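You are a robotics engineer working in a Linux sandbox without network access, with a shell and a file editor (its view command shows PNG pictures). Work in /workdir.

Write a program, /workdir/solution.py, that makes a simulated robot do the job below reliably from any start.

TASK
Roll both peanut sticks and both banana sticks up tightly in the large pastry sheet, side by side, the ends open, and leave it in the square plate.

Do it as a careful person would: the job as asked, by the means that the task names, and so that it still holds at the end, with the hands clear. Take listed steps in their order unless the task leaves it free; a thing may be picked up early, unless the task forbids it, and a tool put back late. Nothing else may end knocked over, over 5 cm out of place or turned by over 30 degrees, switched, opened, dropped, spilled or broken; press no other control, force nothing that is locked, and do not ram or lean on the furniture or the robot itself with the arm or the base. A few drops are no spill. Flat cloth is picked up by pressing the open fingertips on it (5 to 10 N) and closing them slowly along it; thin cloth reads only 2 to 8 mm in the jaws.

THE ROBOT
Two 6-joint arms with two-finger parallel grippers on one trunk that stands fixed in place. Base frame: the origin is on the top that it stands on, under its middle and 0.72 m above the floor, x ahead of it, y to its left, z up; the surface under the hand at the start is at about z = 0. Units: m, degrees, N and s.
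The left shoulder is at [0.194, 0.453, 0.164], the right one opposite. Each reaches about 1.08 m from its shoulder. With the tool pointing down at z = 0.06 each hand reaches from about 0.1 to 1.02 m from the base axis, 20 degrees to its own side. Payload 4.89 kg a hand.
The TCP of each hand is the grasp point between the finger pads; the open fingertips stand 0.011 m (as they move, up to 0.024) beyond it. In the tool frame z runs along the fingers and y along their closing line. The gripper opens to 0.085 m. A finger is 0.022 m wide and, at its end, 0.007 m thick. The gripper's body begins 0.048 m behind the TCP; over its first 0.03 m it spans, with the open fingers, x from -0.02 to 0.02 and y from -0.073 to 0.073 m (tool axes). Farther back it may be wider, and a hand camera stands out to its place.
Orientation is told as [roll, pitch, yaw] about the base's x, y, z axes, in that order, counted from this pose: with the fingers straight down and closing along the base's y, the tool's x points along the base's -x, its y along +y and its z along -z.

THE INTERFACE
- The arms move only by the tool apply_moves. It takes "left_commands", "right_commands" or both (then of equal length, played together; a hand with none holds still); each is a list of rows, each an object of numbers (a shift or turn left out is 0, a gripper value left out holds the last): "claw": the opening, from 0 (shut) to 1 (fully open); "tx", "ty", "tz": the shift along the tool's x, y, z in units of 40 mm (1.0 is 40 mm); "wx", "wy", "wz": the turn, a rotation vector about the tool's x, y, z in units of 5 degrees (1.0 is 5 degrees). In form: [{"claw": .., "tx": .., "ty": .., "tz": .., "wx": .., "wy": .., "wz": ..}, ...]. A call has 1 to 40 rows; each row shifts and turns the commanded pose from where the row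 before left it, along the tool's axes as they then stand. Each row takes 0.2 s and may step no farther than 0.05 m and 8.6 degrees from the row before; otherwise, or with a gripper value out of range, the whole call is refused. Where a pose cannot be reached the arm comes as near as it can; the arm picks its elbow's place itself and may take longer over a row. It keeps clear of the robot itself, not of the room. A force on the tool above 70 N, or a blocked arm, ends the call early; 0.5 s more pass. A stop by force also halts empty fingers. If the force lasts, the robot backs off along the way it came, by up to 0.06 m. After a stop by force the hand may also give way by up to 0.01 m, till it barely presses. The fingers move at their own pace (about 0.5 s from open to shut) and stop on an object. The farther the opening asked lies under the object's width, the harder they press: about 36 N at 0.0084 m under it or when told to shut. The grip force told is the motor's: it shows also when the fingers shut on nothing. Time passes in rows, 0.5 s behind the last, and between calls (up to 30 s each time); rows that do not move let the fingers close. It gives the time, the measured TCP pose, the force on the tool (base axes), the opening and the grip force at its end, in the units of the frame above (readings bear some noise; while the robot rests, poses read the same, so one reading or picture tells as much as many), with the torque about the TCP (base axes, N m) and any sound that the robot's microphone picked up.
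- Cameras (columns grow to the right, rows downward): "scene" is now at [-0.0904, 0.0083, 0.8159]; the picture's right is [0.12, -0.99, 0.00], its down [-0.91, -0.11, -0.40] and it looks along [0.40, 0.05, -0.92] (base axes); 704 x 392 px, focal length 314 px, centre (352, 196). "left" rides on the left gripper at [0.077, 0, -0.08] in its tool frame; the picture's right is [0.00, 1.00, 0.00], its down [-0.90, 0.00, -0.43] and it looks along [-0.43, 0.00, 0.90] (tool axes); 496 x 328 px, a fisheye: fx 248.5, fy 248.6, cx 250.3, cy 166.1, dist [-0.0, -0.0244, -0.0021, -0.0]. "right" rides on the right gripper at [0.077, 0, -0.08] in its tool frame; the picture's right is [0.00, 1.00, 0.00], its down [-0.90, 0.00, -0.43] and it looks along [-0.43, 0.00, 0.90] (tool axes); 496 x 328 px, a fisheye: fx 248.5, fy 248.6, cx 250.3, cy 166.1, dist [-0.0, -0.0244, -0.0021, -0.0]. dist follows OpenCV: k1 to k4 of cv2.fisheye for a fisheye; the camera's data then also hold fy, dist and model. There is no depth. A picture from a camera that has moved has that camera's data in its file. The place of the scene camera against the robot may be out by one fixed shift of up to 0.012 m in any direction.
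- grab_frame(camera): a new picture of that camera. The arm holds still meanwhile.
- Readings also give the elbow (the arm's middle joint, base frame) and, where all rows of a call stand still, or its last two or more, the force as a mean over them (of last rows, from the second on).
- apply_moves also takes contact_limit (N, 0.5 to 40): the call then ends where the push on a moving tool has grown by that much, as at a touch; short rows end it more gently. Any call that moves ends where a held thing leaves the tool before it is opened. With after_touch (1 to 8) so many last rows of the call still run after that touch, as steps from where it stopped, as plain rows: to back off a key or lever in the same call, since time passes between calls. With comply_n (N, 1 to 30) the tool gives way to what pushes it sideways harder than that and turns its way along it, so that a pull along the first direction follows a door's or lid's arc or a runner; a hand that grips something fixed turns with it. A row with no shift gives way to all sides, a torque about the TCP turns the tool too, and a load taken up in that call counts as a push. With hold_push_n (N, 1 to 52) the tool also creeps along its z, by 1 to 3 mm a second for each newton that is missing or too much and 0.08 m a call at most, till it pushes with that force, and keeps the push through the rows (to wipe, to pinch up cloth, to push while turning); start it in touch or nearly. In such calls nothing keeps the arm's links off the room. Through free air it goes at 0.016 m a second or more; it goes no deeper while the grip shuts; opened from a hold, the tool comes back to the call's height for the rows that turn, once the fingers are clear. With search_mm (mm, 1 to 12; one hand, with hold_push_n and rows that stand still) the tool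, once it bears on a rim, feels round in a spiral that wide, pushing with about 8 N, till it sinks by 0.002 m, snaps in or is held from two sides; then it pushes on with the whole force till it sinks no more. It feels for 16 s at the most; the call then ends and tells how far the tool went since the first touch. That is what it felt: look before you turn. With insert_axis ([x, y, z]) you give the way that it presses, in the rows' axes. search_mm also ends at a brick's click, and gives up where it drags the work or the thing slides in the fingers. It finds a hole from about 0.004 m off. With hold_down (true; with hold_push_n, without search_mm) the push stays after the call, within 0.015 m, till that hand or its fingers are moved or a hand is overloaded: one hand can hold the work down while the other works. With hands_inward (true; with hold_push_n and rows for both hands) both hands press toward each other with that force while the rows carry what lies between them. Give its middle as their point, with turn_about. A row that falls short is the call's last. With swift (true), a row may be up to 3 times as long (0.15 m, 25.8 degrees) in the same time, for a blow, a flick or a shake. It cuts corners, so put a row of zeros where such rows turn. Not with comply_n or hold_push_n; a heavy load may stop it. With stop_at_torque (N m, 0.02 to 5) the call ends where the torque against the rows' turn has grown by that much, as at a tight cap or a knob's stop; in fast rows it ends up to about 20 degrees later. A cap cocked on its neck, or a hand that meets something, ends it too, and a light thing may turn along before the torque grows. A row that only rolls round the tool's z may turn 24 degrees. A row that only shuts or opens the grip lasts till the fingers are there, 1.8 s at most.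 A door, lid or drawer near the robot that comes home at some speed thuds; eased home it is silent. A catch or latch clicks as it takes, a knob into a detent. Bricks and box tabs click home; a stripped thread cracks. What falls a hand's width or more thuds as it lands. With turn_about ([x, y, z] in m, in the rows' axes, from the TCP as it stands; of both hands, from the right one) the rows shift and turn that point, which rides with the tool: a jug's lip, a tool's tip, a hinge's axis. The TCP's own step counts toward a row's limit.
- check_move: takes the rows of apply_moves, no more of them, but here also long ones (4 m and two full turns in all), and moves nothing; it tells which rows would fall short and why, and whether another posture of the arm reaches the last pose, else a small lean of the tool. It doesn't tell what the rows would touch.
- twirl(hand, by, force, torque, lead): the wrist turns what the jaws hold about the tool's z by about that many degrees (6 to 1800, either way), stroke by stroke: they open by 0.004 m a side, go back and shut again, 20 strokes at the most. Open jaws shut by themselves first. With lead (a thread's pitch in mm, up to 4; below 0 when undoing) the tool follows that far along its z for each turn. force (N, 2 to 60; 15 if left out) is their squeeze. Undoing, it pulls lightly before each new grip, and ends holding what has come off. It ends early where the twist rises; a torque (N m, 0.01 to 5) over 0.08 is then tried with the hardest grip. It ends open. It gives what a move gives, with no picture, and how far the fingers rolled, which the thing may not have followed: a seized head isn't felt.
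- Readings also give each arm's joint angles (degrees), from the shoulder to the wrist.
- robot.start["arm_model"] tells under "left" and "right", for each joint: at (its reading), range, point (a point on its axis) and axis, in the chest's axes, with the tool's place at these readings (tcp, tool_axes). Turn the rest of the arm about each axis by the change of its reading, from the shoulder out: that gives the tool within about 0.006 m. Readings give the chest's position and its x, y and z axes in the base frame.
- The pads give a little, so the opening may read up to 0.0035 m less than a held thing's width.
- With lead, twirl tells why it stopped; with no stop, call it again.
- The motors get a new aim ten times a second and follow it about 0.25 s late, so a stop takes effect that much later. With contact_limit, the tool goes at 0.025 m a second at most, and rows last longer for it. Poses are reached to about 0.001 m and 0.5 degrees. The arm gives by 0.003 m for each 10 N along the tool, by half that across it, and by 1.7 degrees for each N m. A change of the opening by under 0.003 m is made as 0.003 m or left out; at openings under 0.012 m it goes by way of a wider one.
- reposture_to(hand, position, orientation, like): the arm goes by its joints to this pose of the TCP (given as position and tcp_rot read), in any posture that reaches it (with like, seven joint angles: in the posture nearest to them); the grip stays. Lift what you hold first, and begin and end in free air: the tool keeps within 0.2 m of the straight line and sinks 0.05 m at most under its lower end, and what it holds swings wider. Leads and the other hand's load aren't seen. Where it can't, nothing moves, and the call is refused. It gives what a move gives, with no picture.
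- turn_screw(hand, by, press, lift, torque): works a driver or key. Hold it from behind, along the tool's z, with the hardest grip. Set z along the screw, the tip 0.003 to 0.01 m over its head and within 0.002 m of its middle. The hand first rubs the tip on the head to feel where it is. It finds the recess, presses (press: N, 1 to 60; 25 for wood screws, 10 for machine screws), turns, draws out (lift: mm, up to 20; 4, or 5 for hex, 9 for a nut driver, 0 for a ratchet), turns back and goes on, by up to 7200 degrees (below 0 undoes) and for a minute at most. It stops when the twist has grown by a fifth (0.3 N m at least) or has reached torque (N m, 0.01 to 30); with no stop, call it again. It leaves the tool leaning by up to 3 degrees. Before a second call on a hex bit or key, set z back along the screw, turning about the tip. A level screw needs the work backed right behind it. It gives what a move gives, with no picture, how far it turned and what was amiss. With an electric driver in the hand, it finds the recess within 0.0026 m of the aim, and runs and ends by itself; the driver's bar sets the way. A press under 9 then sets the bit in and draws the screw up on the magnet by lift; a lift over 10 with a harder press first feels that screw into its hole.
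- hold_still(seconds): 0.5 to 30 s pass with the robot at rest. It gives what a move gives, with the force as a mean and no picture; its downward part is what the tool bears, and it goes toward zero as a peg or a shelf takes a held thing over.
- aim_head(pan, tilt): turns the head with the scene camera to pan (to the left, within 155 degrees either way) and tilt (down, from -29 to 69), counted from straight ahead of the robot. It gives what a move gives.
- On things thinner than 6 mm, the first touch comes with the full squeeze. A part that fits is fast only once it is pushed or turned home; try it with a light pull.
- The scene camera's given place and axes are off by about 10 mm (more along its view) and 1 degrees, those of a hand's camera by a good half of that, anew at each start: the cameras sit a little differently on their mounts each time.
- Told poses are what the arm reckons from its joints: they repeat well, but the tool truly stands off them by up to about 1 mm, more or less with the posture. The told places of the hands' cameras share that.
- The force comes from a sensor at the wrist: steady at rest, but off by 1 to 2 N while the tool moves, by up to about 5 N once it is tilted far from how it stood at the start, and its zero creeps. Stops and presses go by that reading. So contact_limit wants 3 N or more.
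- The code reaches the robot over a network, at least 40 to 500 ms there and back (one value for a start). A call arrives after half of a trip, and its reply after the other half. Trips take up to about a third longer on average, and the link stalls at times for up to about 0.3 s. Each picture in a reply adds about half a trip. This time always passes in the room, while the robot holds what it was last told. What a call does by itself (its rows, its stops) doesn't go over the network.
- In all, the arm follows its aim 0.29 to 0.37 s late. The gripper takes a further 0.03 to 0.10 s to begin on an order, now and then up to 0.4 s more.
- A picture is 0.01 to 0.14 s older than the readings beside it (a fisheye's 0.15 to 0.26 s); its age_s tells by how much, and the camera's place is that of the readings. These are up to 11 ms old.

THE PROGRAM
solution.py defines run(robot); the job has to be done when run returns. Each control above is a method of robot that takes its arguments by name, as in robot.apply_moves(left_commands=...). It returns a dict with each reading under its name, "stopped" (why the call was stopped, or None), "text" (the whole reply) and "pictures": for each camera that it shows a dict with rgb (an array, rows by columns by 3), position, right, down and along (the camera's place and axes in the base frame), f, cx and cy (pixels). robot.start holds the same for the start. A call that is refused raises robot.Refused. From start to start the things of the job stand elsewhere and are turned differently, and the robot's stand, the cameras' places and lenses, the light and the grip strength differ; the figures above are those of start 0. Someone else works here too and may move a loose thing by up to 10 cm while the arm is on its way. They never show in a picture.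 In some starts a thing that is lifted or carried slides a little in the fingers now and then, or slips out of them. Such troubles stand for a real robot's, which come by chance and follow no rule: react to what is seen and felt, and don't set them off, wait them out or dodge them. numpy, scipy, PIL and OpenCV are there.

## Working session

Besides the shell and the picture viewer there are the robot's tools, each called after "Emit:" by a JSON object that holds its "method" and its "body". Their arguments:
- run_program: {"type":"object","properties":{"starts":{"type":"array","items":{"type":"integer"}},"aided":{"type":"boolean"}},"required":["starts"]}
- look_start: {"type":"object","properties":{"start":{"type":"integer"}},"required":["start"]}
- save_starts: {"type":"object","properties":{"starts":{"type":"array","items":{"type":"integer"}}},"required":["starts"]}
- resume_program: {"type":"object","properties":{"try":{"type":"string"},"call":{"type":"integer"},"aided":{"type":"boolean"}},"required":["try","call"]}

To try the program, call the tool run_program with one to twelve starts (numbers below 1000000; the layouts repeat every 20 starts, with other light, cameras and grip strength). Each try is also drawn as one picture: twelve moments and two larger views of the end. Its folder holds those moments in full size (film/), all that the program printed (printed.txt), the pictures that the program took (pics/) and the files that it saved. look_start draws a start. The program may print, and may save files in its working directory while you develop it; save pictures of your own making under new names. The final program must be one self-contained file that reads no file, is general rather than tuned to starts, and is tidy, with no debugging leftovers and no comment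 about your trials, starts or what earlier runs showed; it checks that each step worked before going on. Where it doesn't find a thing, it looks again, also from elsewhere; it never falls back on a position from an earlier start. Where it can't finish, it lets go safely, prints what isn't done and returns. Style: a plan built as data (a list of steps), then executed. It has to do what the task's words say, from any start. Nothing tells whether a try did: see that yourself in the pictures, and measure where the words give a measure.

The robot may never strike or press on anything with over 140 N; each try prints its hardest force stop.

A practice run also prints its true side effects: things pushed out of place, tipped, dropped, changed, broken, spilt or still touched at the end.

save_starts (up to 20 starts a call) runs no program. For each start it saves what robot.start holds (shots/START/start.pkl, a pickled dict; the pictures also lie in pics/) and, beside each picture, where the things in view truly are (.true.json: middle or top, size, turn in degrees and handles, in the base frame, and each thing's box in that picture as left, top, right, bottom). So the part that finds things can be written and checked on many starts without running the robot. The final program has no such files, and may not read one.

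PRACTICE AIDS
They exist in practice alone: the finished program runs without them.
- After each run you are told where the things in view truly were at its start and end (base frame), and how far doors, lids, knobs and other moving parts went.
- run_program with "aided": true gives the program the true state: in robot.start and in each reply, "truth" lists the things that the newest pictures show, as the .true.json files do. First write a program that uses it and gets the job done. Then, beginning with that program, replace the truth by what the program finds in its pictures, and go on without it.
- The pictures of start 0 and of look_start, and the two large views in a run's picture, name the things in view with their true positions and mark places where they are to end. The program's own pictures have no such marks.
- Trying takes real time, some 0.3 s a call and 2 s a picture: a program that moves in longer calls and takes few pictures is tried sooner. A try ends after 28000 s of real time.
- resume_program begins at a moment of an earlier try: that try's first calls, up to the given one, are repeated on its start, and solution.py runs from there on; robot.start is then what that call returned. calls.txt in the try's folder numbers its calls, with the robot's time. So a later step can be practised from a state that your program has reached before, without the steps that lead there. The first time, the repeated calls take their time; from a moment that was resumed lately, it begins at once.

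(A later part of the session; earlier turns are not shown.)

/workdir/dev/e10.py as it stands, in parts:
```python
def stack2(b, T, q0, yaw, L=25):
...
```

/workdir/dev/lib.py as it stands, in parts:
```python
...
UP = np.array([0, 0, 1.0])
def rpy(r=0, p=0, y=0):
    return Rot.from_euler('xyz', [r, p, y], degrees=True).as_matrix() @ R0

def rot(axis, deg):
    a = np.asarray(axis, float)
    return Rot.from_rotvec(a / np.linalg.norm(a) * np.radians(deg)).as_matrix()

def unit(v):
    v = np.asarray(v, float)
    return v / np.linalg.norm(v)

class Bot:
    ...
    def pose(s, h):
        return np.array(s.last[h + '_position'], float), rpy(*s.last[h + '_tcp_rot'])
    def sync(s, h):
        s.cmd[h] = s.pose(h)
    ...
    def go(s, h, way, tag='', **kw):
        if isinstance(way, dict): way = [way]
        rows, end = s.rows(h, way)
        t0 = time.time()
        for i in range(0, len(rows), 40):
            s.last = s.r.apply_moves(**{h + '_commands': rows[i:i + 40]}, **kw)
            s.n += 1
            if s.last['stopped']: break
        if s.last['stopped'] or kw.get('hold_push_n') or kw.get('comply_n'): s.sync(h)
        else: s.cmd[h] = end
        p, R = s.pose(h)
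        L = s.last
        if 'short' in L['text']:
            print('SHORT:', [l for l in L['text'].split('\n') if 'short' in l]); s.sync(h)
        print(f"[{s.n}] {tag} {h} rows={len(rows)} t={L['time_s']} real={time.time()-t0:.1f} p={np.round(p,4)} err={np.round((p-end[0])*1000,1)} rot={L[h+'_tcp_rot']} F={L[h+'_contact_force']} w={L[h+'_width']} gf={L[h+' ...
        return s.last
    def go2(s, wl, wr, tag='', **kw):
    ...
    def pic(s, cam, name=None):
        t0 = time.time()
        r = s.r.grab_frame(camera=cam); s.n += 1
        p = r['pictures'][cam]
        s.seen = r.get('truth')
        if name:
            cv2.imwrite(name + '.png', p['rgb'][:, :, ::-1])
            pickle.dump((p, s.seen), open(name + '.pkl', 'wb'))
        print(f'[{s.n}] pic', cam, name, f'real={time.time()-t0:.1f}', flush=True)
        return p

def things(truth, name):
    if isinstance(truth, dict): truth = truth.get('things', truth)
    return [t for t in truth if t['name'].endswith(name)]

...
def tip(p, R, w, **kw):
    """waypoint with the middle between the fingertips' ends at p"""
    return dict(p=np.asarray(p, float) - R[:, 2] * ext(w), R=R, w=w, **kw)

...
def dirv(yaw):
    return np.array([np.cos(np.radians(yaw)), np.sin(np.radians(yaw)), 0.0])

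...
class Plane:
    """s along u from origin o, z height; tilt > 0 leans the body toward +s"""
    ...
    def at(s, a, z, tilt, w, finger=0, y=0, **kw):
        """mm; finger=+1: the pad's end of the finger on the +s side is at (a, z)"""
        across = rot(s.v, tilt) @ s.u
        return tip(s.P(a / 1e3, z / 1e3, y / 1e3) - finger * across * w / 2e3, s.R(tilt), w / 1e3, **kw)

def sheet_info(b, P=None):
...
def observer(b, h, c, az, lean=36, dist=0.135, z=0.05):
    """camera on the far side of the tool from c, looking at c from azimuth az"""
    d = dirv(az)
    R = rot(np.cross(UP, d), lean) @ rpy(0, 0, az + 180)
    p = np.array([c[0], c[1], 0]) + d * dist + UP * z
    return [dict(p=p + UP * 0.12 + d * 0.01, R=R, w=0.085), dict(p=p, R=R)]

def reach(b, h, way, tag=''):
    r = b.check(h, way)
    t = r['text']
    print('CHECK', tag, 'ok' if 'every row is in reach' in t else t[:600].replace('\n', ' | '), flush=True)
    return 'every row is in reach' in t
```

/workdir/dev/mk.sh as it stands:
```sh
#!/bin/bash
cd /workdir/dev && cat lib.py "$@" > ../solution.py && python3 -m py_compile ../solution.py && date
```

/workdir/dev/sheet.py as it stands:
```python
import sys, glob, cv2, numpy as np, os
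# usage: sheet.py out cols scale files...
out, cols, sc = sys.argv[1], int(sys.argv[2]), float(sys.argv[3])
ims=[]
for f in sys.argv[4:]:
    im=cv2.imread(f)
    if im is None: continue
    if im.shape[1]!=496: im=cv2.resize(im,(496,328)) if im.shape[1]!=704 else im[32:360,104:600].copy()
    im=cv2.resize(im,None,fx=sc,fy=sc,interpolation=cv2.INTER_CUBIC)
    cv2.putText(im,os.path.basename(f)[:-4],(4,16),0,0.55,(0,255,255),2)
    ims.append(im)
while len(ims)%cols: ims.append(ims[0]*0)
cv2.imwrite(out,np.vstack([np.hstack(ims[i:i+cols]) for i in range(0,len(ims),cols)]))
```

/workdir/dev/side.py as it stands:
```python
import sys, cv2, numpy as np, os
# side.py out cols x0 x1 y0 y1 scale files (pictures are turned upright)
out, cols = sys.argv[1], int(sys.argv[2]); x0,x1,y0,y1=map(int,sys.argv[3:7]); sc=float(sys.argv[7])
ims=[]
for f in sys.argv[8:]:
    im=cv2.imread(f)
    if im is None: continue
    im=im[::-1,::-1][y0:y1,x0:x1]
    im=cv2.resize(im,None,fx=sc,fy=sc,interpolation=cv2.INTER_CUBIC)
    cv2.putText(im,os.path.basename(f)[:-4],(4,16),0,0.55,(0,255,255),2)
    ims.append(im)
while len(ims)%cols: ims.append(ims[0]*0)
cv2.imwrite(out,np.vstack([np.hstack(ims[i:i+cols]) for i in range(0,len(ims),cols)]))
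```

Emit:
{"method": "run_program", "body": {"starts": [3], "aided": true}}

```text
start 3: the program ran to its end; ended at 50 s after 21 calls; force stops 0; side effects: none; picture: runs/011_start3/film.png
truly, at the start (base frame, m): plate top [0.48, -0.201, 0.004], turned 90.0 degrees; large pastry sheet middle [0.25, 0.001, 0.008], its own corners [[0.15, 0.062, 0.008], [0.152, -0.063, 0.008], [0.35, -0.06, 0.008], [0.348, 0.065, 0.008]], 100% lying open; peanut stick middle [0.235, 0.275, 0.012], turned 3.0 degrees; peanut stick middle [0.237, 0.234, 0.012], turned 3.0 degrees; banana stick middle [0.24, 0.193, 0.012], turned 3.0 degrees; banana stick middle [0.242, 0.152, 0.012], turned 3.0 degrees; wide bowl middle [0.462, 0.023, 0.041], turned 90.0 degrees; peanut roll middle [0.538, -0.141, 0.011], turned 126.0 degrees; pastry wrapper middle [0.483, 0.01, 0.011], its own corners [[0.51, -0.009, 0.022], [0.496, 0.035, 0.009], [0.455, 0.027, 0.008], [0.466, -0.011, 0.01]], 100% lying open; peanut roll middle [0.53, -0.147, 0.009], turned 123.0 degrees; pastry wrapper middle [0.475, -0.001, 0.008], its own corners [[0.499, -0.017, 0.019], [0.501, 0.021, 0.006], [0.445, 0.015, 0.005], [0.454, -0.022, 0.01]], 100% lying open; pastry wrapper middle [0.48, 0.016, 0.009], its own corners [[0.514, -0.002, 0.023], [0.493, 0.041, 0.008], [0.448, 0.034, 0.006], [0.462, -0.008, 0.008]], 100% lying open; peanut roll middle [0.521, -0.154, 0.009], turned 123.0 degrees; pastry wrapper middle [0.498, 0.038, 0.01], its own corners [[0.517, 0.018, 0.02], [0.508, 0.061, 0.027], [0.481, 0.057, 0.004], [0.481, 0.012, 0.004]], 93% lying open; pastry wrapper middle [0.484, 0.023, 0.008], its own corners [[0.517, 0.007, 0.022], [0.499, 0.046, 0.011], [0.452, 0.038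, 0.006], [0.464, -0.001, 0.008]], 100% lying open; peanut roll middle [0.619, 0.031, 0.009], turned 106.0 degrees
truly, at the end (base frame, m): large pastry sheet middle [0.251, 0.001, 0.008], its own corners [[0.18, -0.092, 0.008], [0.305, -0.103, 0.008], [0.322, 0.094, 0.008], [0.197, 0.105, 0.008]], 100% lying open; peanut stick middle [0.252, -0.005, 0.033], turned -5.0 degrees; peanut stick middle [0.25, -0.022, 0.033], turned -5.0 degrees; banana stick middle [0.251, -0.005, 0.016], turned -5.0 degrees; banana stick middle [0.249, -0.021, 0.016], turned -5.0 degrees; rolling board middle [0.25, 0.001, 0.004], turned -89.0 degrees; filling tray middle [0.238, 0.224, 0.006], turned -87.0 degrees; wide bowl middle [0.462, 0.023, 0.041], turned 90.0 degrees; pastry wrapper middle [0.462, 0.014, 0.01], its own corners [[0.491, 0.004, 0.012], [0.475, 0.04, 0.008], [0.436, 0.027, 0.006], [0.453, -0.016, 0.01]], 100% lying open; pastry wrapper middle [0.469, 0.016, 0.01], its own corners [[0.505, 0.012, 0.014], [0.477, 0.047, 0.006], [0.435, 0.021, 0.006], [0.457, -0.016, 0.01]], 100% lying open; square plate middle [0.48, -0.201, 0.018], turned 90.0 degrees; pastry wrapper middle [0.483, 0.01, 0.011], its own corners [[0.51, -0.009, 0.022], [0.496, 0.035, 0.009], [0.455, 0.027, 0.008], [0.466, -0.011, 0.01]], 100% lying open; pastry wrapper middle [0.48, 0.016, 0.009], its own corners [[0.514, -0.002, 0.023], [0.493, 0.041, 0.008], [0.448, 0.034, 0.006], [0.462, -0.008, 0.008]], 100% lying open; pastry wrapper middle [0.481, 0.027, 0.007], its own corners [[0.516, 0.016, 0.02], [0.495, 0.056, 0.012], [0.445, 0.035, 0.005], [0.463, 0.0, 0.008]], 100% lying open; pastry wrapper middle [0.484, 0.023, 0.008], its own corners [[0.517, 0.007, 0.022], [0.499, 0.046, 0.011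], [0.452, 0.038, 0.006], [0.464, -0.001, 0.008]], 100% lying open; pastry wrapper middle [0.498, 0.038, 0.01], its own corners [[0.517, 0.018, 0.02], [0.508, 0.061, 0.027], [0.481, 0.057, 0.004], [0.481, 0.012, 0.004]], 93% lying open
.3 -0.3  0. ] rot=[0.1, -0.1, 0.6] F=[1.1, 0.2, 5.7] w=0.0503 gf=0.9 stop=None pics=[]
[5] up left rows=3 t=14.7 real=7.6 p=[0.2489 0.0012 0.1071] err=[-1.1  0.2 -1.9] rot=[0.0, -0.2, 1.2] F=[0.0, -0.1, 0.0] w=0.0503 gf=0.1 stop=None pics=[]
[6] pic left r0 real=0.9
    sheet [[180, -92, 8], [305, -103, 8], [322, 94, 8], [197, 105, 8]] top 0.008 open 1.0
     [('p', 235, 275, 12, 3.0, 0), ('p', 237, 234, 12, 3.0, 0), ('b', 240, 193, 12, 3.0, 0), ('b', 242, 152, 12, 3.0, 0)]
A [ 0.2425 -0.0975  0.008 ] B [0.2595 0.0995 0.008 ] th 85.06791257173515
[7] over left rows=6 t=16.8 real=2.1 p=[0.2398 0.1721 0.0547] err=[-1.5 -0.4 -1.8] rot=[0.3, 25.0, 3.5] F=[1.8, -0.4, 0.5] w=0.0662 gf=0.1 stop=None pics=[]
[8] gather left rows=13 t=20.9 real=8.4 p=[0.2424 0.1724 0.0301] err=[-1.6 -0.3 -2.2] rot=[0.0, 25.0, 3.3] F=[1.2, -0.4, -1.3] w=0.0307 gf=3.3 stop=None pics=[]
[9] carry left rows=9 t=24.3 real=7.9 p=[ 0.2513 -0.0143  0.065 ] err=[-1.5 -0.2 -2.8] rot=[-0.1, 25.1, -4.7] F=[1.5, -0.2, -0.5] w=0.0307 gf=3.3 stop=None pics=[]
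[10] place left rows=11 t=27.4 real=9.5 p=[ 0.2512 -0.0129  0.0846] err=[-1.3  1.1 -2.6] rot=[0.3, 24.7, -4.6] F=[0.9, -0.5, -0.8] w=0.0377 gf=0.0 stop=None pics=[]
[11] over left rows=9 t=30.0 real=3.2 p=[0.2337 0.2546 0.0552] err=[-2.6  0.1 -1.3] rot=[0.0, 25.1, 3.5] F=[0.9, -0.8, 0.3] w=0.0662 gf=0.0 stop=None pics=[]
[12] gather left rows=13 t=34.2 real=8.1 p=[0.2364 0.2551 0.03  ] err=[-2.6  0.4 -2.3] rot=[0.0, 24.9, 3.3] F=[1.3, -0.6, -0.3] w=0.0326 gf=4.4 stop=None pics=[]
[13] carry left rows=11 t=37.1 real=6.7 p=[ 0.2509 -0.0139  0.0808] err=[-1.8  0.2 -3. ] rot=[0.3, 24.9, -4.5] F=[1.5, -0.1, -0.9] w=0.0326 gf=3.7 stop=None pics=[]
[14] place left rows=11 t=40.3 real=4.6 p=[ 0.2507 -0.0133  0.1005] err=[-1.8  0.7 -2.7] rot=[0.1, 24.9, -4.6] F=[1.1, -0.4, -0.5] w=0.0374 gf=0.1 stop=None pics=[]
[15] pic left r1 real=0.9
    sheet [[180, -92, 8], [305, -103, 8], [322, 94, 8], [197, 105, 8]] top 0.008 open 1.0
     [('p', 252, -5, 33, -5.0, 0), ('p', 250, -22, 33, -5.0, 1), ('b', 251, -5, 16, -5.0, 0), ('b', 249, -21, 16, -5.0, 1)]
CHECK obs ok
[17] observer left rows=13 t=43.9 real=3.6 p=[0.1306 0.0685 0.0481] err=[-2.5  0.  -1.9] rot=[0.1, -36.0, -29.7] F=[-1.1, -0.6, 1.2] w=0.0851 gf=0.0 stop=None pics=[]
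[18] pic left s0 real=1.0
[19] over A right rows=23 t=49.3 real=5.6 p=[ 0.243  -0.0917  0.093 ] err=[ 0.   0.4 -0.4] rot=[-10.8, 0.1, 175.3] F=[0.1, 0.5, 0.3] w=0.0278 gf=0.2 stop=None pics=[]
[20] pic right r2 real=0.8
RESUME 21
```

```bash
cd /workdir; head -5 runs/011_start3/printed.txt | cut -c1-220; cat runs/011_start3/calls.txt | tail -4 | cut -c1-150; python3 dev/sheet.py view/s.png 2 1.4 runs/011_start3/[rs]?.png
```

```text
[1]  left rows=14 t=6.2 real=4.7 p=[0.2502 0.0012 0.1299] err=[0.2 0.2 0.9] rot=[0.0, -0.2, -89.0] F=[0.7, -0.2, 0.4] w=0.0503 gf=0.1 stop=None
[1]  right rows=14 t=6.2 real=4.7 p=[ 0.4203 -0.349   0.3   ] err=[0.3 1.  0. ] rot=[0.0, 0.0, 0.0] F=[0.5, 0.2, -0.4] w=0.0851 gf=0.0 stop=None
[2] down left rows=7 t=8.3 real=6.4 p=[0.2503 0.001  0.0301] err=[0.3 0.  1.6] rot=[0.0, -0.2, -89.0] F=[-0.2, 0.6, 5.5] w=0.0503 gf=0.8 stop=None pics=[]
[3] press left rows=2 t=9.4 real=8.2 p=[0.2504 0.001  0.0301] err=[0.4 0.  1.6] rot=[0.0, -0.2, -89.0] F=[-0.2, 0.9, 6.2] w=0.0503 gf=0.7 stop=None pics=[]
[4] twist left rows=12 t=12.6 real=30.9 p=[0.2507 0.0007 0.0301] err=[ 0.3 -0.3  0. ] rot=[0.1, -0.1, 0.6] F=[1.1, 0.2, 5.7] w=0.0503 gf=0.9 stop=None pics=[]
18 43.9 s apply_moves
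19 44.0 s grab_frame
20 49.3 s apply_moves
21 49.4 s grab_frame
```

View /workdir/view/s.png

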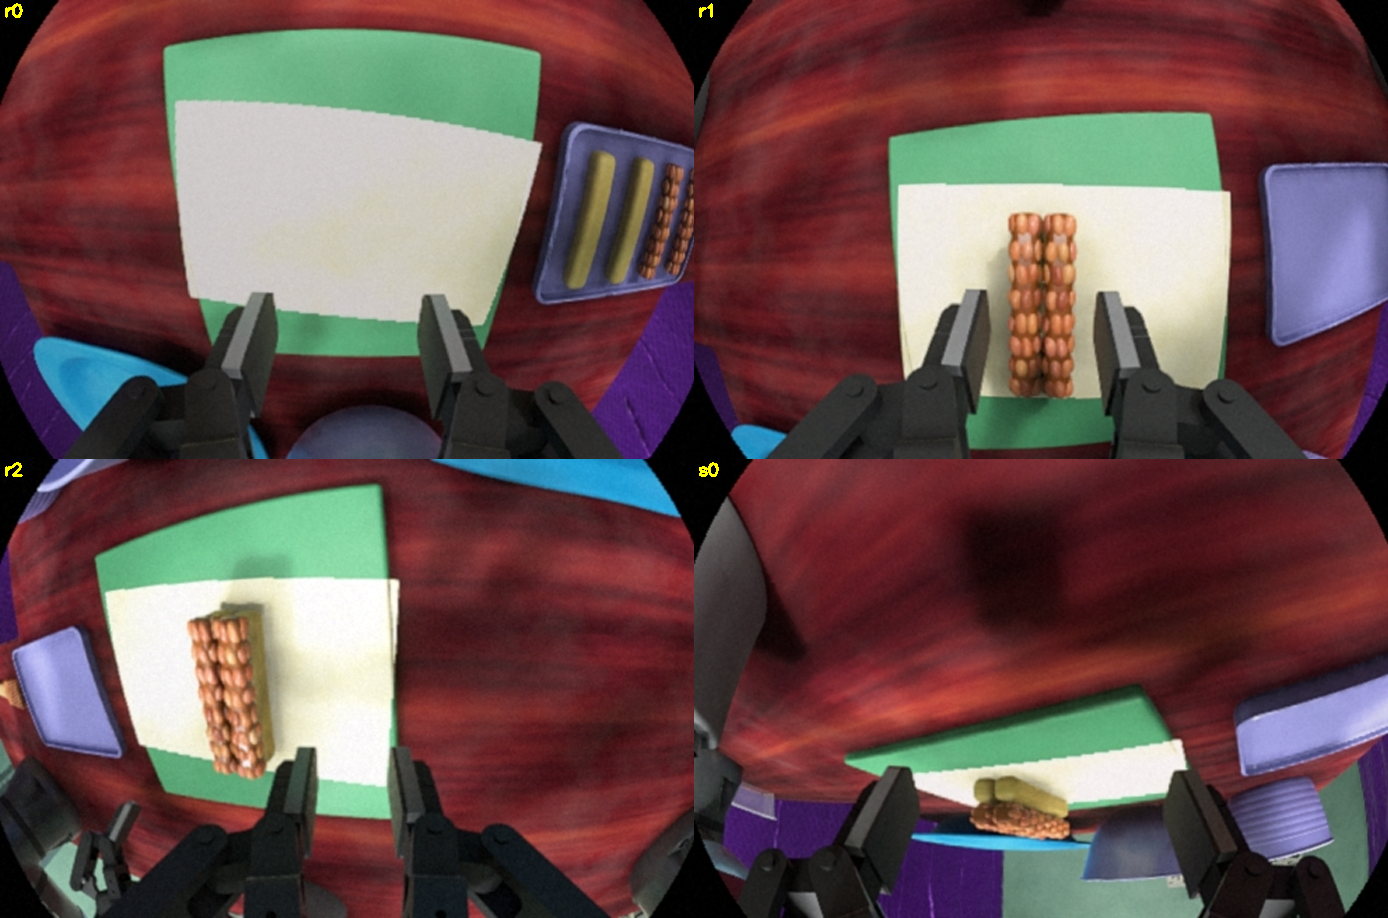

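```bash
cd /workdir/dev; python3 - <<'EOF'
s=open('lib.py').read()
s=s.replace("""        if s.last['stopped'] or kw.get('hold_push_n') or kw.get('comply_n'): s.sync(h)
        else: s.cmd[h] = end
        p, R = s.pose(h)
""","""        if s.last['stopped'] or kw.get('hold_push_n') or kw.get('comply_n') or np.linalg.norm(s.last[h + '_contact_force']) < 2.5 and np.linalg.norm(s.pose(h)[0] - end[0]) > 0.0008: s.sync(h)
        else: s.cmd[h] = end
        p, R = s.pose(h)
""")
s=s.replace("""F={L[h+'_contact_force']} w={L[h+'_width']} gf={L[h+'_finger_force']} stop={L['stopped']} pics={list(L.get('pictures',{}) or {})}\"""","""F={L[h+'_contact_force']} T={L[h+'_torque']} w={L[h+'_width']} gf={L[h+'_finger_force']} {L['stopped'] or ''}\"""")
s=s.replace("""        print(f'[{s.n}] pic', cam, name, f'real={time.time()-t0:.1f}', flush=True)\n""","")
open('lib.py','w').write(s)
EOF
cat > e11.py <<'EOF'
def run(robot):
    b = Bot(robot)
    P = Plane([0.2425, -0.0975], 85.07)
    def look(n):
        b.pic('left', 's' + n); sheet_info(b, P)
    th = -1.5; w = 28; h = 26.5
    b.go('right', [P.at(h, 14, th, w, 1)], 'near')
    b.go('right', [P.at(h, 7, th, w, 1, step=0.004)], 'down')
    b.go('right', [dict(n=2)], 'press', hold_push_n=8)
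    p, R = b.cmd['right']
    b.go('right', [dict(p=p + P.u * (w - x) / 2e3, w=x / 1e3, n=1) for x in (25, 22, 19, 16)], 'half', hold_push_n=8)
    look('1'); b.pic('right', 'r1')
    p, R = b.cmd['right']
    b.go('right', [dict(p=p + P.u * (16 - x) / 2e3, w=x / 1e3, n=1) for x in (12, 8, 4, 0)], 'shut', hold_push_n=8)
    look('2'); b.pic('right', 'r2')
    b.go('right', [P.at(h + 2, 16, 0, 0, step=0.005)], 'lift')
    look('3'); b.pic('right', 'r3')
EOF
./mk.sh e11.py; cat > v.sh <<'EOF'
#!/bin/bash
cd /workdir && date; R=$(ls -d runs/* | tail -1); echo $R; python3 dev/side.py view/s.png ${1:-3} ${2:-125 375 0 150 2} $(ls $R/s?.png $R/s??.png 2>/dev/null); python3 dev/sheet.py view/r.png 3 1.0 $(ls $R/r?.png $R/r??.png 2>/dev/null) 2>/dev/null
python3 - <<PY
import cv2,numpy as np
a=cv2.imread('view/s.png');b=cv2.imread('view/r.png')
import glob
if glob.glob('$R/r?.png'):
    W=max(a.shape[1],b.shape[1])
    f=lambda x:np.pad(x,((0,0),(0,W-x.shape[1]),(0,0)))
    cv2.imwrite('view/s.png',np.vstack([f(a),f(b)]))
PY
EOF
```

```text
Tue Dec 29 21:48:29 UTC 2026
```

Emit:
{"method": "resume_program", "body": {"try": "runs/011_start3", "call": 21, "aided": true}}

```text
start 3: the program ran to its end; ended at 58 s after 12 calls; force stops 0; side effects: big wrapper is still touched; picture: runs/012_start3/film.png
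truly, at the start (base frame, m): plate top [0.48, -0.201, 0.004], turned 90.0 degrees; large pastry sheet middle [0.25, 0.001, 0.008], its own corners [[0.15, 0.062, 0.008], [0.152, -0.063, 0.008], [0.35, -0.06, 0.008], [0.348, 0.065, 0.008]], 100% lying open; peanut stick middle [0.235, 0.275, 0.012], turned 3.0 degrees; peanut stick middle [0.237, 0.234, 0.012], turned 3.0 degrees; banana stick middle [0.24, 0.193, 0.012], turned 3.0 degrees; banana stick middle [0.242, 0.152, 0.012], turned 3.0 degrees; wide bowl middle [0.462, 0.023, 0.041], turned 90.0 degrees; peanut roll middle [0.538, -0.141, 0.011], turned 126.0 degrees; pastry wrapper middle [0.483, 0.01, 0.011], its own corners [[0.51, -0.009, 0.022], [0.496, 0.035, 0.009], [0.455, 0.027, 0.008], [0.466, -0.011, 0.01]], 100% lying open; peanut roll middle [0.53, -0.147, 0.009], turned 123.0 degrees; pastry wrapper middle [0.475, -0.001, 0.008], its own corners [[0.499, -0.017, 0.019], [0.501, 0.021, 0.006], [0.445, 0.015, 0.005], [0.454, -0.022, 0.01]], 100% lying open; pastry wrapper middle [0.48, 0.016, 0.009], its own corners [[0.514, -0.002, 0.023], [0.493, 0.041, 0.008], [0.448, 0.034, 0.006], [0.462, -0.008, 0.008]], 100% lying open; peanut roll middle [0.521, -0.154, 0.009], turned 123.0 degrees; pastry wrapper middle [0.498, 0.038, 0.01], its own corners [[0.517, 0.018, 0.02], [0.508, 0.061, 0.027], [0.481, 0.057, 0.004], [0.481, 0.012, 0.004]], 93% lying open; pastry wrapper middle [0.484, 0.023, 0.008], its own corners [[0.517, 0.007, 0.022], [0.499, 0.046, 0.011], [0.452, 0.038, 0.006], [0.464, -0.001, 0.008]], 100% lying open; peanut roll middle [0.619, 0.031, 0.009], turned 106.0 degrees
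truly, at the end (base frame, m): plate top [0.48, -0.201, 0.004], turned 90.0 degrees; large pastry sheet middle [0.251, 0.003, 0.01], its own corners [[0.189, -0.089, 0.01], [0.295, -0.099, 0.009], [0.322, 0.094, 0.008], [0.197, 0.105, 0.008]], 95% lying open; peanut stick middle [0.252, -0.006, 0.033], turned -5.0 degrees; peanut stick middle [0.25, -0.022, 0.033], turned -5.0 degrees; banana stick middle [0.251, -0.006, 0.017], turned -5.0 degrees; banana stick middle [0.249, -0.022, 0.017], turned -5.0 degrees; rolling board middle [0.25, 0.001, 0.004], turned -89.0 degrees; filling tray middle [0.238, 0.224, 0.006], turned -87.0 degrees; pastry wrapper middle [0.462, 0.014, 0.01], its own corners [[0.491, 0.004, 0.012], [0.475, 0.04, 0.008], [0.436, 0.027, 0.006], [0.453, -0.016, 0.01]], 100% lying open; wide bowl middle [0.462, 0.023, 0.041], turned 90.0 degrees; pastry wrapper middle [0.469, 0.016, 0.01], its own corners [[0.505, 0.012, 0.014], [0.477, 0.047, 0.006], [0.435, 0.021, 0.006], [0.457, -0.016, 0.01]], 100% lying open; pastry wrapper middle [0.483, 0.01, 0.011], its own corners [[0.51, -0.009, 0.022], [0.496, 0.035, 0.009], [0.455, 0.027, 0.008], [0.466, -0.011, 0.01]], 100% lying open; pastry wrapper middle [0.481, 0.027, 0.007], its own corners [[0.516, 0.016, 0.02], [0.495, 0.056, 0.012], [0.445, 0.035, 0.005], [0.463, 0.0, 0.008]], 100% lying open; pastry wrapper middle [0.484, 0.023, 0.008], its own corners [[0.517, 0.007, 0.022], [0.499, 0.046, 0.011], [0.452, 0.038, 0.006], [0.464, -0.001, 0.008]], 100% lying open; square plate middle [0.48, -0.201, 0.018], turned 90.0 degrees; pastry wrapper middle [0.498, 0.038, 0.01], its own corners [[0.517, 0.018, 0.02], [0.508, 0.061, 0.027], [0.481, 0.057, 0.004], [0.481, 0.012, 0.004]], 93% lying open
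[1] near right rows=2 t=50.6 real=3.1 p=[ 0.2435 -0.0858  0.0369] err=[-0.  -0.1 -0.6] rot=[-1.6, 0.0, 174.7] F=[-0.3, 0.4, 0.2] T=[-0.07, -0.03, -0.01] w=0.0278 gf=0.2 
[2] down right rows=2 t=51.7 real=13.7 p=[ 0.2436 -0.0858  0.0321] err=[ 0.1 -0.1  1.6] rot=[-1.9, 0.0, 174.7] F=[0.0, -0.6, 5.3] T=[0.03, 0.09, 0.0] w=0.0278 gf=0.0 
[3] press right rows=2 t=52.9 real=14.1 p=[ 0.2437 -0.0857  0.032 ] err=[ 0.2 -0.   1.5] rot=[-2.0, 0.0, 174.7] F=[-1.0, -1.4, 9.4] T=[0.03, 0.13, 0.0] w=0.0281 gf=1.1 
[4] half right rows=4 t=54.4 real=20.4 p=[ 0.2444 -0.0806  0.0325] err=[ 0.2 -0.9  0.5] rot=[-1.6, -0.1, 174.7] F=[-1.3, -4.4, 9.6] T=[-0.14, 0.14, -0.03] w=0.0166 gf=1.7 
    sheet [[0, 61, 8], [0, -61, 8], [198, -63, 8], [198, 63, 8]] top 0.017 open 1.0
     [('p', 92, -2, 33, -5.0, 0), ('p', 76, -1, 33, -5.0, 0), ('b', 92, -1, 17, -5.0, 0), ('b', 76, 0, 17, -5.0, 0)]
[7] shut right rows=4 t=56.2 real=21.2 p=[ 0.2451 -0.0718  0.0323] err=[ 0.   0.8 -0.2] rot=[-1.9, 0.0, 174.8] F=[-13.2, -12.6, 45.1] T=[-0.08, 0.35, 0.09] w=0.0015 gf=39.0 
    sheet [[3, 55, 8], [1, -54, 8], [198, -63, 8], [198, 63, 8]] top 0.019 open 0.96
     [('p', 92, -2, 33, -5.0, 0), ('p', 76, -1, 33, -5.0, 0), ('b', 92, -1, 17, -5.0, 0), ('b', 76, 0, 17, -5.0, 0)]
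[10] lift right rows=2 t=57.8 real=16.1 p=[ 0.2449 -0.0697  0.0386] err=[-0.  -0.6 -1.8] rot=[0.1, -0.1, 175.1] F=[0.5, 0.1, -0.4] T=[0.01, 0.07, -0.03] w=0.0015 gf=38.7 
    sheet [[4, 54, 10], [3, -52, 9], [198, -63, 8], [198, 63, 8]] top 0.023 open 0.95
     [('p', 92, -2, 33, -5.0, 0), ('p', 76, -1, 33, -5.0, 0), ('b', 92, -1, 17, -5.0, 0), ('b', 76, 0, 17, -5.0, 0)]
```

```bash
cd /workdir; dev/v.sh; cat $(ls -d runs/* | tail -1)/printed.txt | cut -c1-230
```

```text
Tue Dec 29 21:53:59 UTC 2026
runs/012_start3
[1] near right rows=2 t=50.6 real=3.1 p=[ 0.2435 -0.0858  0.0369] err=[-0.  -0.1 -0.6] rot=[-1.6, 0.0, 174.7] F=[-0.3, 0.4, 0.2] T=[-0.07, -0.03, -0.01] w=0.0278 gf=0.2 
[2] down right rows=2 t=51.7 real=13.7 p=[ 0.2436 -0.0858  0.0321] err=[ 0.1 -0.1  1.6] rot=[-1.9, 0.0, 174.7] F=[0.0, -0.6, 5.3] T=[0.03, 0.09, 0.0] w=0.0278 gf=0.0 
[3] press right rows=2 t=52.9 real=14.1 p=[ 0.2437 -0.0857  0.032 ] err=[ 0.2 -0.   1.5] rot=[-2.0, 0.0, 174.7] F=[-1.0, -1.4, 9.4] T=[0.03, 0.13, 0.0] w=0.0281 gf=1.1 
[4] half right rows=4 t=54.4 real=20.4 p=[ 0.2444 -0.0806  0.0325] err=[ 0.2 -0.9  0.5] rot=[-1.6, -0.1, 174.7] F=[-1.3, -4.4, 9.6] T=[-0.14, 0.14, -0.03] w=0.0166 gf=1.7 
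    sheet [[0, 61, 8], [0, -61, 8], [198, -63, 8], [198, 63, 8]] top 0.017 open 1.0
     [('p', 92, -2, 33, -5.0, 0), ('p', 76, -1, 33, -5.0, 0), ('b', 92, -1, 17, -5.0, 0), ('b', 76, 0, 17, -5.0, 0)]
[7] shut right rows=4 t=56.2 real=21.2 p=[ 0.2451 -0.0718  0.0323] err=[ 0.   0.8 -0.2] rot=[-1.9, 0.0, 174.8] F=[-13.2, -12.6, 45.1] T=[-0.08, 0.35, 0.09] w=0.0015 gf=39.0 
    sheet [[3, 55, 8], [1, -54, 8], [198, -63, 8], [198, 63, 8]] top 0.019 open 0.96
     [('p', 92, -2, 33, -5.0, 0), ('p', 76, -1, 33, -5.0, 0), ('b', 92, -1, 17, -5.0, 0), ('b', 76, 0, 17, -5.0, 0)]
[10] lift right rows=2 t=57.8 real=16.1 p=[ 0.2449 -0.0697  0.0386] err=[-0.  -0.6 -1.8] rot=[0.1, -0.1, 175.1] F=[0.5, 0.1, -0.4] T=[0.01, 0.07, -0.03] w=0.0015 gf=38.7 
    sheet [[4, 54, 10], [3, -52, 9], [198, -63, 8], [198, 63, 8]] top 0.023 open 0.95
     [('p', 92, -2, 33, -5.0, 0), ('p', 76, -1, 33, -5.0, 0), ('b', 92, -1, 17, -5.0, 0), ('b', 76, 0, 17, -5.0, 0)]
```

View /workdir/view/s.png

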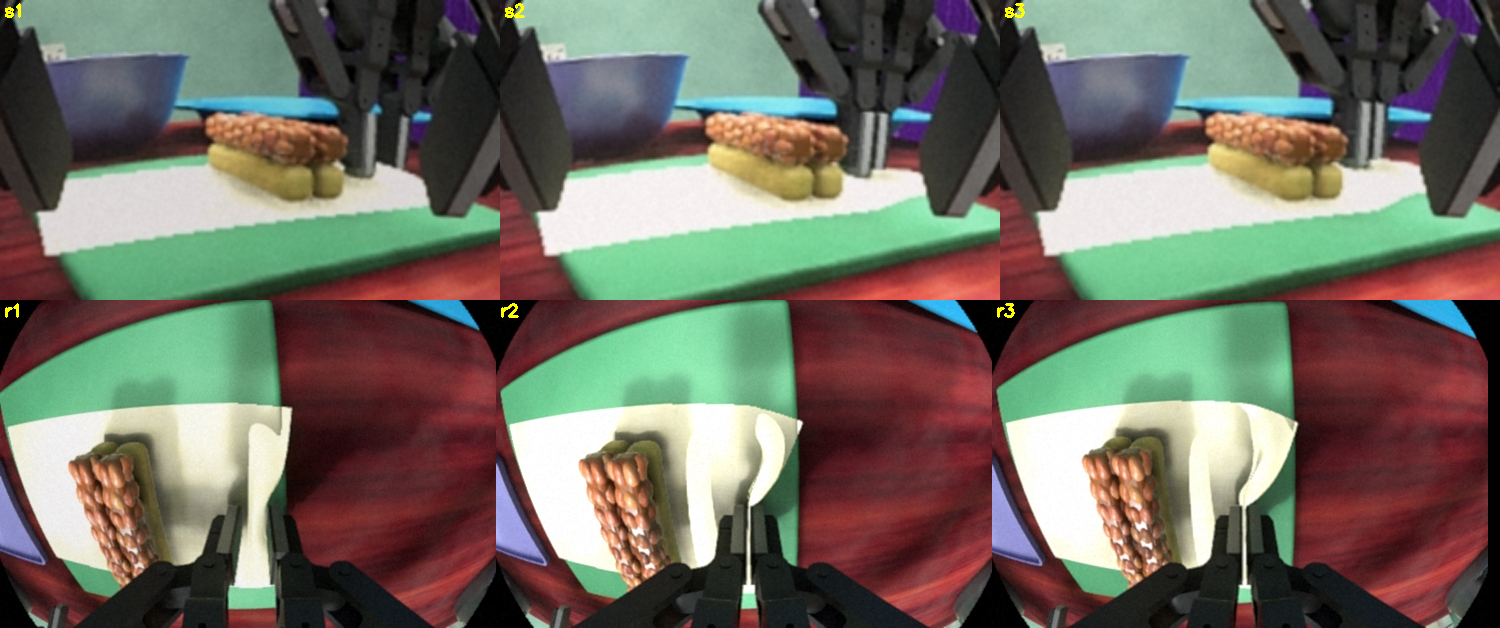

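```bash
cd /workdir/dev; tail -2 ../runs/012_start3/calls.txt; cat > e12.py <<'EOF'
def run(robot):
    b = Bot(robot)
    P = Plane([0.2425, -0.0975], 85.07)
    def look(n):
        b.pic('left', 's' + n); sheet_info(b, P)
    a = 68; r = 41
    way = [P.at(a - r * np.cos(np.radians(t)), 9 + r * np.sin(np.radians(t)), t / 6, 0, n=1) for t in (22, 34, 46, 58, 70, 80, 90)]
    b.go('right', way, 'arc')
    look('1')
    b.go('right', [P.at(73, 49, 22, 0, n=1), P.at(77, 47.5, 28, 0, n=1)], 'over')
    look('2'); b.pic('right', 'r2')
    b.go('right', [P.at(77, 47.5 + k, 28, x, 1, n=1) for k, x in ((0, 6), (0, 12), (0, 18))], 'open')
    look('3'); b.pic('right', 'r3')
    b.go('right', [P.at(66, 50, 10, 30, -1, n=3), P.at(72, 45, 0, 36, -1, n=2), P.at(104, 44, 0, 36, -1, n=6)], 'sweep')
    look('4')
    b.go('right', [P.at(104, 90, 0, 60, -1, n=3)], 'up')
    look('5'); b.pic('right', 'r5')
EOF
./mk.sh e12.py
```

```text
32 57.9 s grab_frame
33 58.1 s grab_frame
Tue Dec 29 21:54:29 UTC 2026
```

Emit:
{"method": "resume_program", "body": {"try": "runs/012_start3", "call": 33, "aided": true}}

```text
start 3: the program ran to its end; ended at 68 s after 13 calls; force stops 0; side effects: none; picture: runs/013_start3/film.png
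truly, at the start (base frame, m): plate top [0.48, -0.201, 0.004], turned 90.0 degrees; large pastry sheet middle [0.25, 0.001, 0.008], its own corners [[0.15, 0.062, 0.008], [0.152, -0.063, 0.008], [0.35, -0.06, 0.008], [0.348, 0.065, 0.008]], 100% lying open; peanut stick middle [0.235, 0.275, 0.012], turned 3.0 degrees; peanut stick middle [0.237, 0.234, 0.012], turned 3.0 degrees; banana stick middle [0.24, 0.193, 0.012], turned 3.0 degrees; banana stick middle [0.242, 0.152, 0.012], turned 3.0 degrees; wide bowl middle [0.462, 0.023, 0.041], turned 90.0 degrees; peanut roll middle [0.538, -0.141, 0.011], turned 126.0 degrees; pastry wrapper middle [0.483, 0.01, 0.011], its own corners [[0.51, -0.009, 0.022], [0.496, 0.035, 0.009], [0.455, 0.027, 0.008], [0.466, -0.011, 0.01]], 100% lying open; peanut roll middle [0.53, -0.147, 0.009], turned 123.0 degrees; pastry wrapper middle [0.475, -0.001, 0.008], its own corners [[0.499, -0.017, 0.019], [0.501, 0.021, 0.006], [0.445, 0.015, 0.005], [0.454, -0.022, 0.01]], 100% lying open; pastry wrapper middle [0.48, 0.016, 0.009], its own corners [[0.514, -0.002, 0.023], [0.493, 0.041, 0.008], [0.448, 0.034, 0.006], [0.462, -0.008, 0.008]], 100% lying open; peanut roll middle [0.521, -0.154, 0.009], turned 123.0 degrees; pastry wrapper middle [0.498, 0.038, 0.01], its own corners [[0.517, 0.018, 0.02], [0.508, 0.061, 0.027], [0.481, 0.057, 0.004], [0.481, 0.012, 0.004]], 93% lying open; pastry wrapper middle [0.484, 0.023, 0.008], its own corners [[0.517, 0.007, 0.022], [0.499, 0.046, 0.011], [0.452, 0.038, 0.006], [0.464, -0.001, 0.008]], 100% lying open; peanut roll middle [0.619, 0.031, 0.009], turned 106.0 degrees
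truly, at the end (base frame, m): plate top [0.48, -0.201, 0.004], turned 90.0 degrees; large pastry sheet middle [0.253, 0.013, 0.017], its own corners [[0.194, -0.015, 0.056], [0.306, -0.044, 0.062], [0.322, 0.094, 0.008], [0.197, 0.105, 0.008]], 74% lying open; peanut stick middle [0.252, -0.006, 0.033], turned -5.0 degrees; peanut stick middle [0.25, -0.022, 0.033], turned -5.0 degrees; banana stick middle [0.251, -0.006, 0.017], turned -5.0 degrees; banana stick middle [0.249, -0.022, 0.017], turned -5.0 degrees; rolling board middle [0.25, 0.001, 0.004], turned -89.0 degrees; filling tray middle [0.238, 0.224, 0.006], turned -87.0 degrees; wide bowl middle [0.462, 0.023, 0.041], turned 90.0 degrees; pastry wrapper middle [0.458, 0.011, 0.006], its own corners [[0.461, -0.017, 0.009], [0.485, 0.015, 0.006], [0.456, 0.039, 0.004], [0.43, 0.007, 0.004]], 100% lying open; pastry wrapper middle [0.462, 0.014, 0.01], its own corners [[0.491, 0.004, 0.012], [0.475, 0.04, 0.008], [0.436, 0.027, 0.006], [0.453, -0.016, 0.01]], 100% lying open; pastry wrapper middle [0.462, 0.018, 0.009], its own corners [[0.487, 0.001, 0.011], [0.484, 0.044, 0.006], [0.439, 0.032, 0.006], [0.437, -0.007, 0.006]], 100% lying open; pastry wrapper middle [0.466, 0.003, 0.009], its own corners [[0.494, -0.014, 0.015], [0.487, 0.025, 0.008], [0.439, 0.019, 0.005], [0.443, -0.019, 0.01]], 100% lying open; pastry wrapper middle [0.464, -0.006, 0.006], its own corners [[0.485, -0.015, 0.007], [0.466, 0.022, 0.004], [0.442, 0.002, 0.004], [0.461, -0.031, 0.019]], 100% lying open; pastry wrapper middle [0.469, 0.016, 0.01], its own corners [[0.505, 0.012, 0.014], [0.477, 0.047, 0.006], [0.435, 0.021, 0.006], [0.457, -0.016, 0.01]], 100% lying open; pastry wrapper middle [0.469, -0.001, 0.006], its own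 corners [[0.476, -0.025, 0.014], [0.495, 0.001, 0.005], [0.464, 0.028, 0.004], [0.441, -0.005, 0.005]], 100% lying open
[1] arc right rows=7 t=60.3 real=26.4 p=[ 0.2485 -0.023   0.0729] err=[-0.4  0.5 -0.6] rot=[15.1, 0.2, 175.2] F=[0.8, -0.8, -0.7] T=[0.08, 0.09, -0.04] w=0.0015 gf=37.9 
    sheet [[46, 56, 57], [38, -48, 61], [198, -63, 8], [198, 63, 8]] top 0.061 open 0.75
     [('p', 92, -2, 33, -5.0, 0), ('p', 76, -1, 33, -5.0, 0), ('b', 92, -1, 17, -5.0, 0), ('b', 76, 0, 17, -5.0, 0)]
[3] over right rows=2 t=61.5 real=13.6 p=[ 0.2506 -0.0102  0.0689] err=[ 0.5 -0.8 -0.1] rot=[28.1, -0.1, 175.2] F=[0.8, -1.7, 0.0] T=[0.18, 0.06, -0.06] w=0.0015 gf=38.9 
    sheet [[73, 61, 53], [47, -47, 66], [198, -63, 8], [198, 63, 8]] top 0.066 open 0.72
     [('p', 92, -2, 33, -5.0, 0), ('p', 76, -1, 33, -5.0, 0), ('b', 92, -1, 17, -5.0, 0), ('b', 76, 0, 17, -5.0, 0)]
[6] open right rows=3 t=63.2 real=13.0 p=[ 0.2495 -0.0167  0.0733] err=[ 0.1  0.6 -0. ] rot=[28.0, -0.1, 174.8] F=[1.0, -1.4, 0.0] T=[0.12, 0.11, -0.07] w=0.0181 gf=0.0 
    sheet [[73, 58, 54], [61, -57, 63], [198, -63, 8], [198, 63, 8]] top 0.063 open 0.74
     [('p', 92, -2, 33, -5.0, 0), ('p', 76, -1, 33, -5.0, 0), ('b', 92, -1, 17, -5.0, 0), ('b', 76, 0, 17, -5.0, 0)]
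[9] sweep right rows=11 t=66.4 real=21.4 p=[0.253  0.0243 0.0673] err=[0.  0.3 0.2] rot=[0.1, 0.0, 174.7] F=[0.7, 0.1, -0.6] T=[-0.01, 0.11, 0.0] w=0.0359 gf=0.1 
    sheet [[78, 55, 56], [59, -59, 62], [198, -63, 8], [198, 63, 8]] top 0.062 open 0.74
     [('p', 92, -2, 33, -5.0, 0), ('p', 76, -1, 33, -5.0, 0), ('b', 92, -1, 17, -5.0, 0), ('b', 76, 0, 17, -5.0, 0)]
[11] up right rows=3 t=67.9 real=3.4 p=[0.2539 0.0358 0.1087] err=[-0.1 -0.2 -0.1] rot=[0.0, 0.0, 174.7] F=[0.3, 0.1, 0.3] T=[-0.02, 0.05, 0.0] w=0.0599 gf=0.1 
    sheet [[78, 55, 56], [59, -59, 62], [198, -63, 8], [198, 63, 8]] top 0.062 open 0.74
     [('p', 92, -2, 33, -5.0, 0), ('p', 76, -1, 33, -5.0, 0), ('b', 92, -1, 17, -5.0, 0), ('b', 76, 0, 17, -5.0, 0)]
```

```bash
cd /workdir; dev/v.sh
```

```text
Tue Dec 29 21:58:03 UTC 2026
runs/013_start3
```

View /workdir/view/s.png

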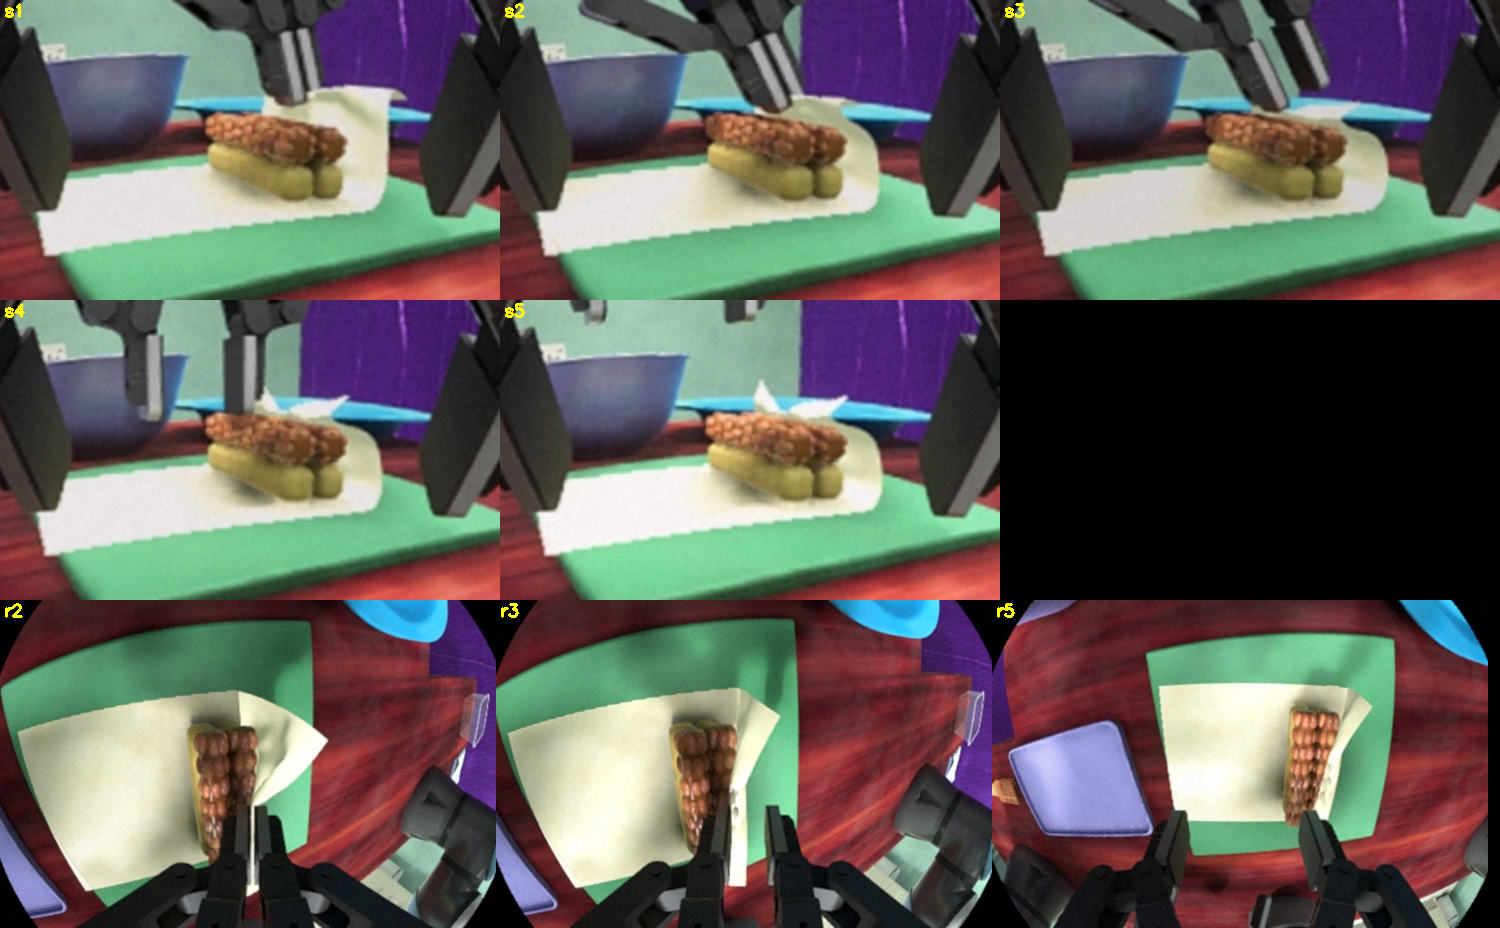

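```bash
cd /workdir/dev; python3 - <<'EOF'
s=open('e10.py').read()
st=s[:s.index('def run')]
open('stk.py','w').write(st)
EOF
cat > e13.py <<'EOF'
def run(robot):
    b = Bot(robot)
    T = robot.start['truth']
    c = np.array([0.25, 0.001, 0.008]); yaw = 0.9
    robot.aim_head(pan=60, tilt=60)
    w = 0.05
    c1 = c - dirv(yaw + 90) * 0.019
    Q = rot(UP, 90)[:2, :2]
    f = np.r_[np.linalg.solve(np.eye(2) - Q, c1[:2] - Q @ c[:2]), 0.008]
    print('pivot', f)
    R = rpy(0, 0, yaw - 93)
    b.go2([dict(p=[0.36, 0.25, 0.25], R=rpy(0, 0, -45)), tip(f + UP * 0.1, R, w)], [dict(p=[0.42, -0.35, 0.3])])
    b.go('left', [tip(f + UP * 0.006, R, w, step=0.03), tip(f - UP * 0.0005, R, w, step=0.003)], 'down')
    b.go('left', [dict(n=2)], 'press', hold_push_n=6)
    p, R = b.cmd['left']
    b.go('left', [dict(R=rot(UP, 96) @ R, n=12)], 'twist', hold_push_n=6)
    b.go('left', [tip(c + UP * 0.08, rpy(0, 0, yaw), w, step=0.03)], 'up')
    b.pic('left', 'r0'); sheet_info(b)
    C = np.array(things(b.seen, 'sheet')[0]['own_corners'])
    o = np.argsort(C[:, 1]); eA = C[o[:2]].mean(0); eB = C[o[2:]].mean(0)
    u = unit((eB - eA) * [1, 1, 0]); th = np.degrees(np.arctan2(u[1], u[0]))
    print('A', eA, 'B', eB, 'th', th)
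    stack2(b, T, eA + u * 0.084, th - 90)
    b.pic('left', 'r1'); sheet_info(b)
    P = Plane(eA, th, cam=90)
    b.go('left', [dict(p=[0.27, -0.02, 0.17], R=rpy(0, 0, 90)), dict(p=[0.25, -0.08, 0.15], R=rpy(0, 0, 180)), P.at(-8, 40, -35, 20, -1)], 'over A')
    b.pic('left', 'r2')
    way = observer(b, 'right', eA + u * 0.07, 200)
    reach(b, 'right', way, 'obs')
    b.go('right', way, 'observer')
    b.pic('right', 's0')
EOF
./mk.sh stk.py e13.py
```

```text
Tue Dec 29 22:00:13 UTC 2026
```

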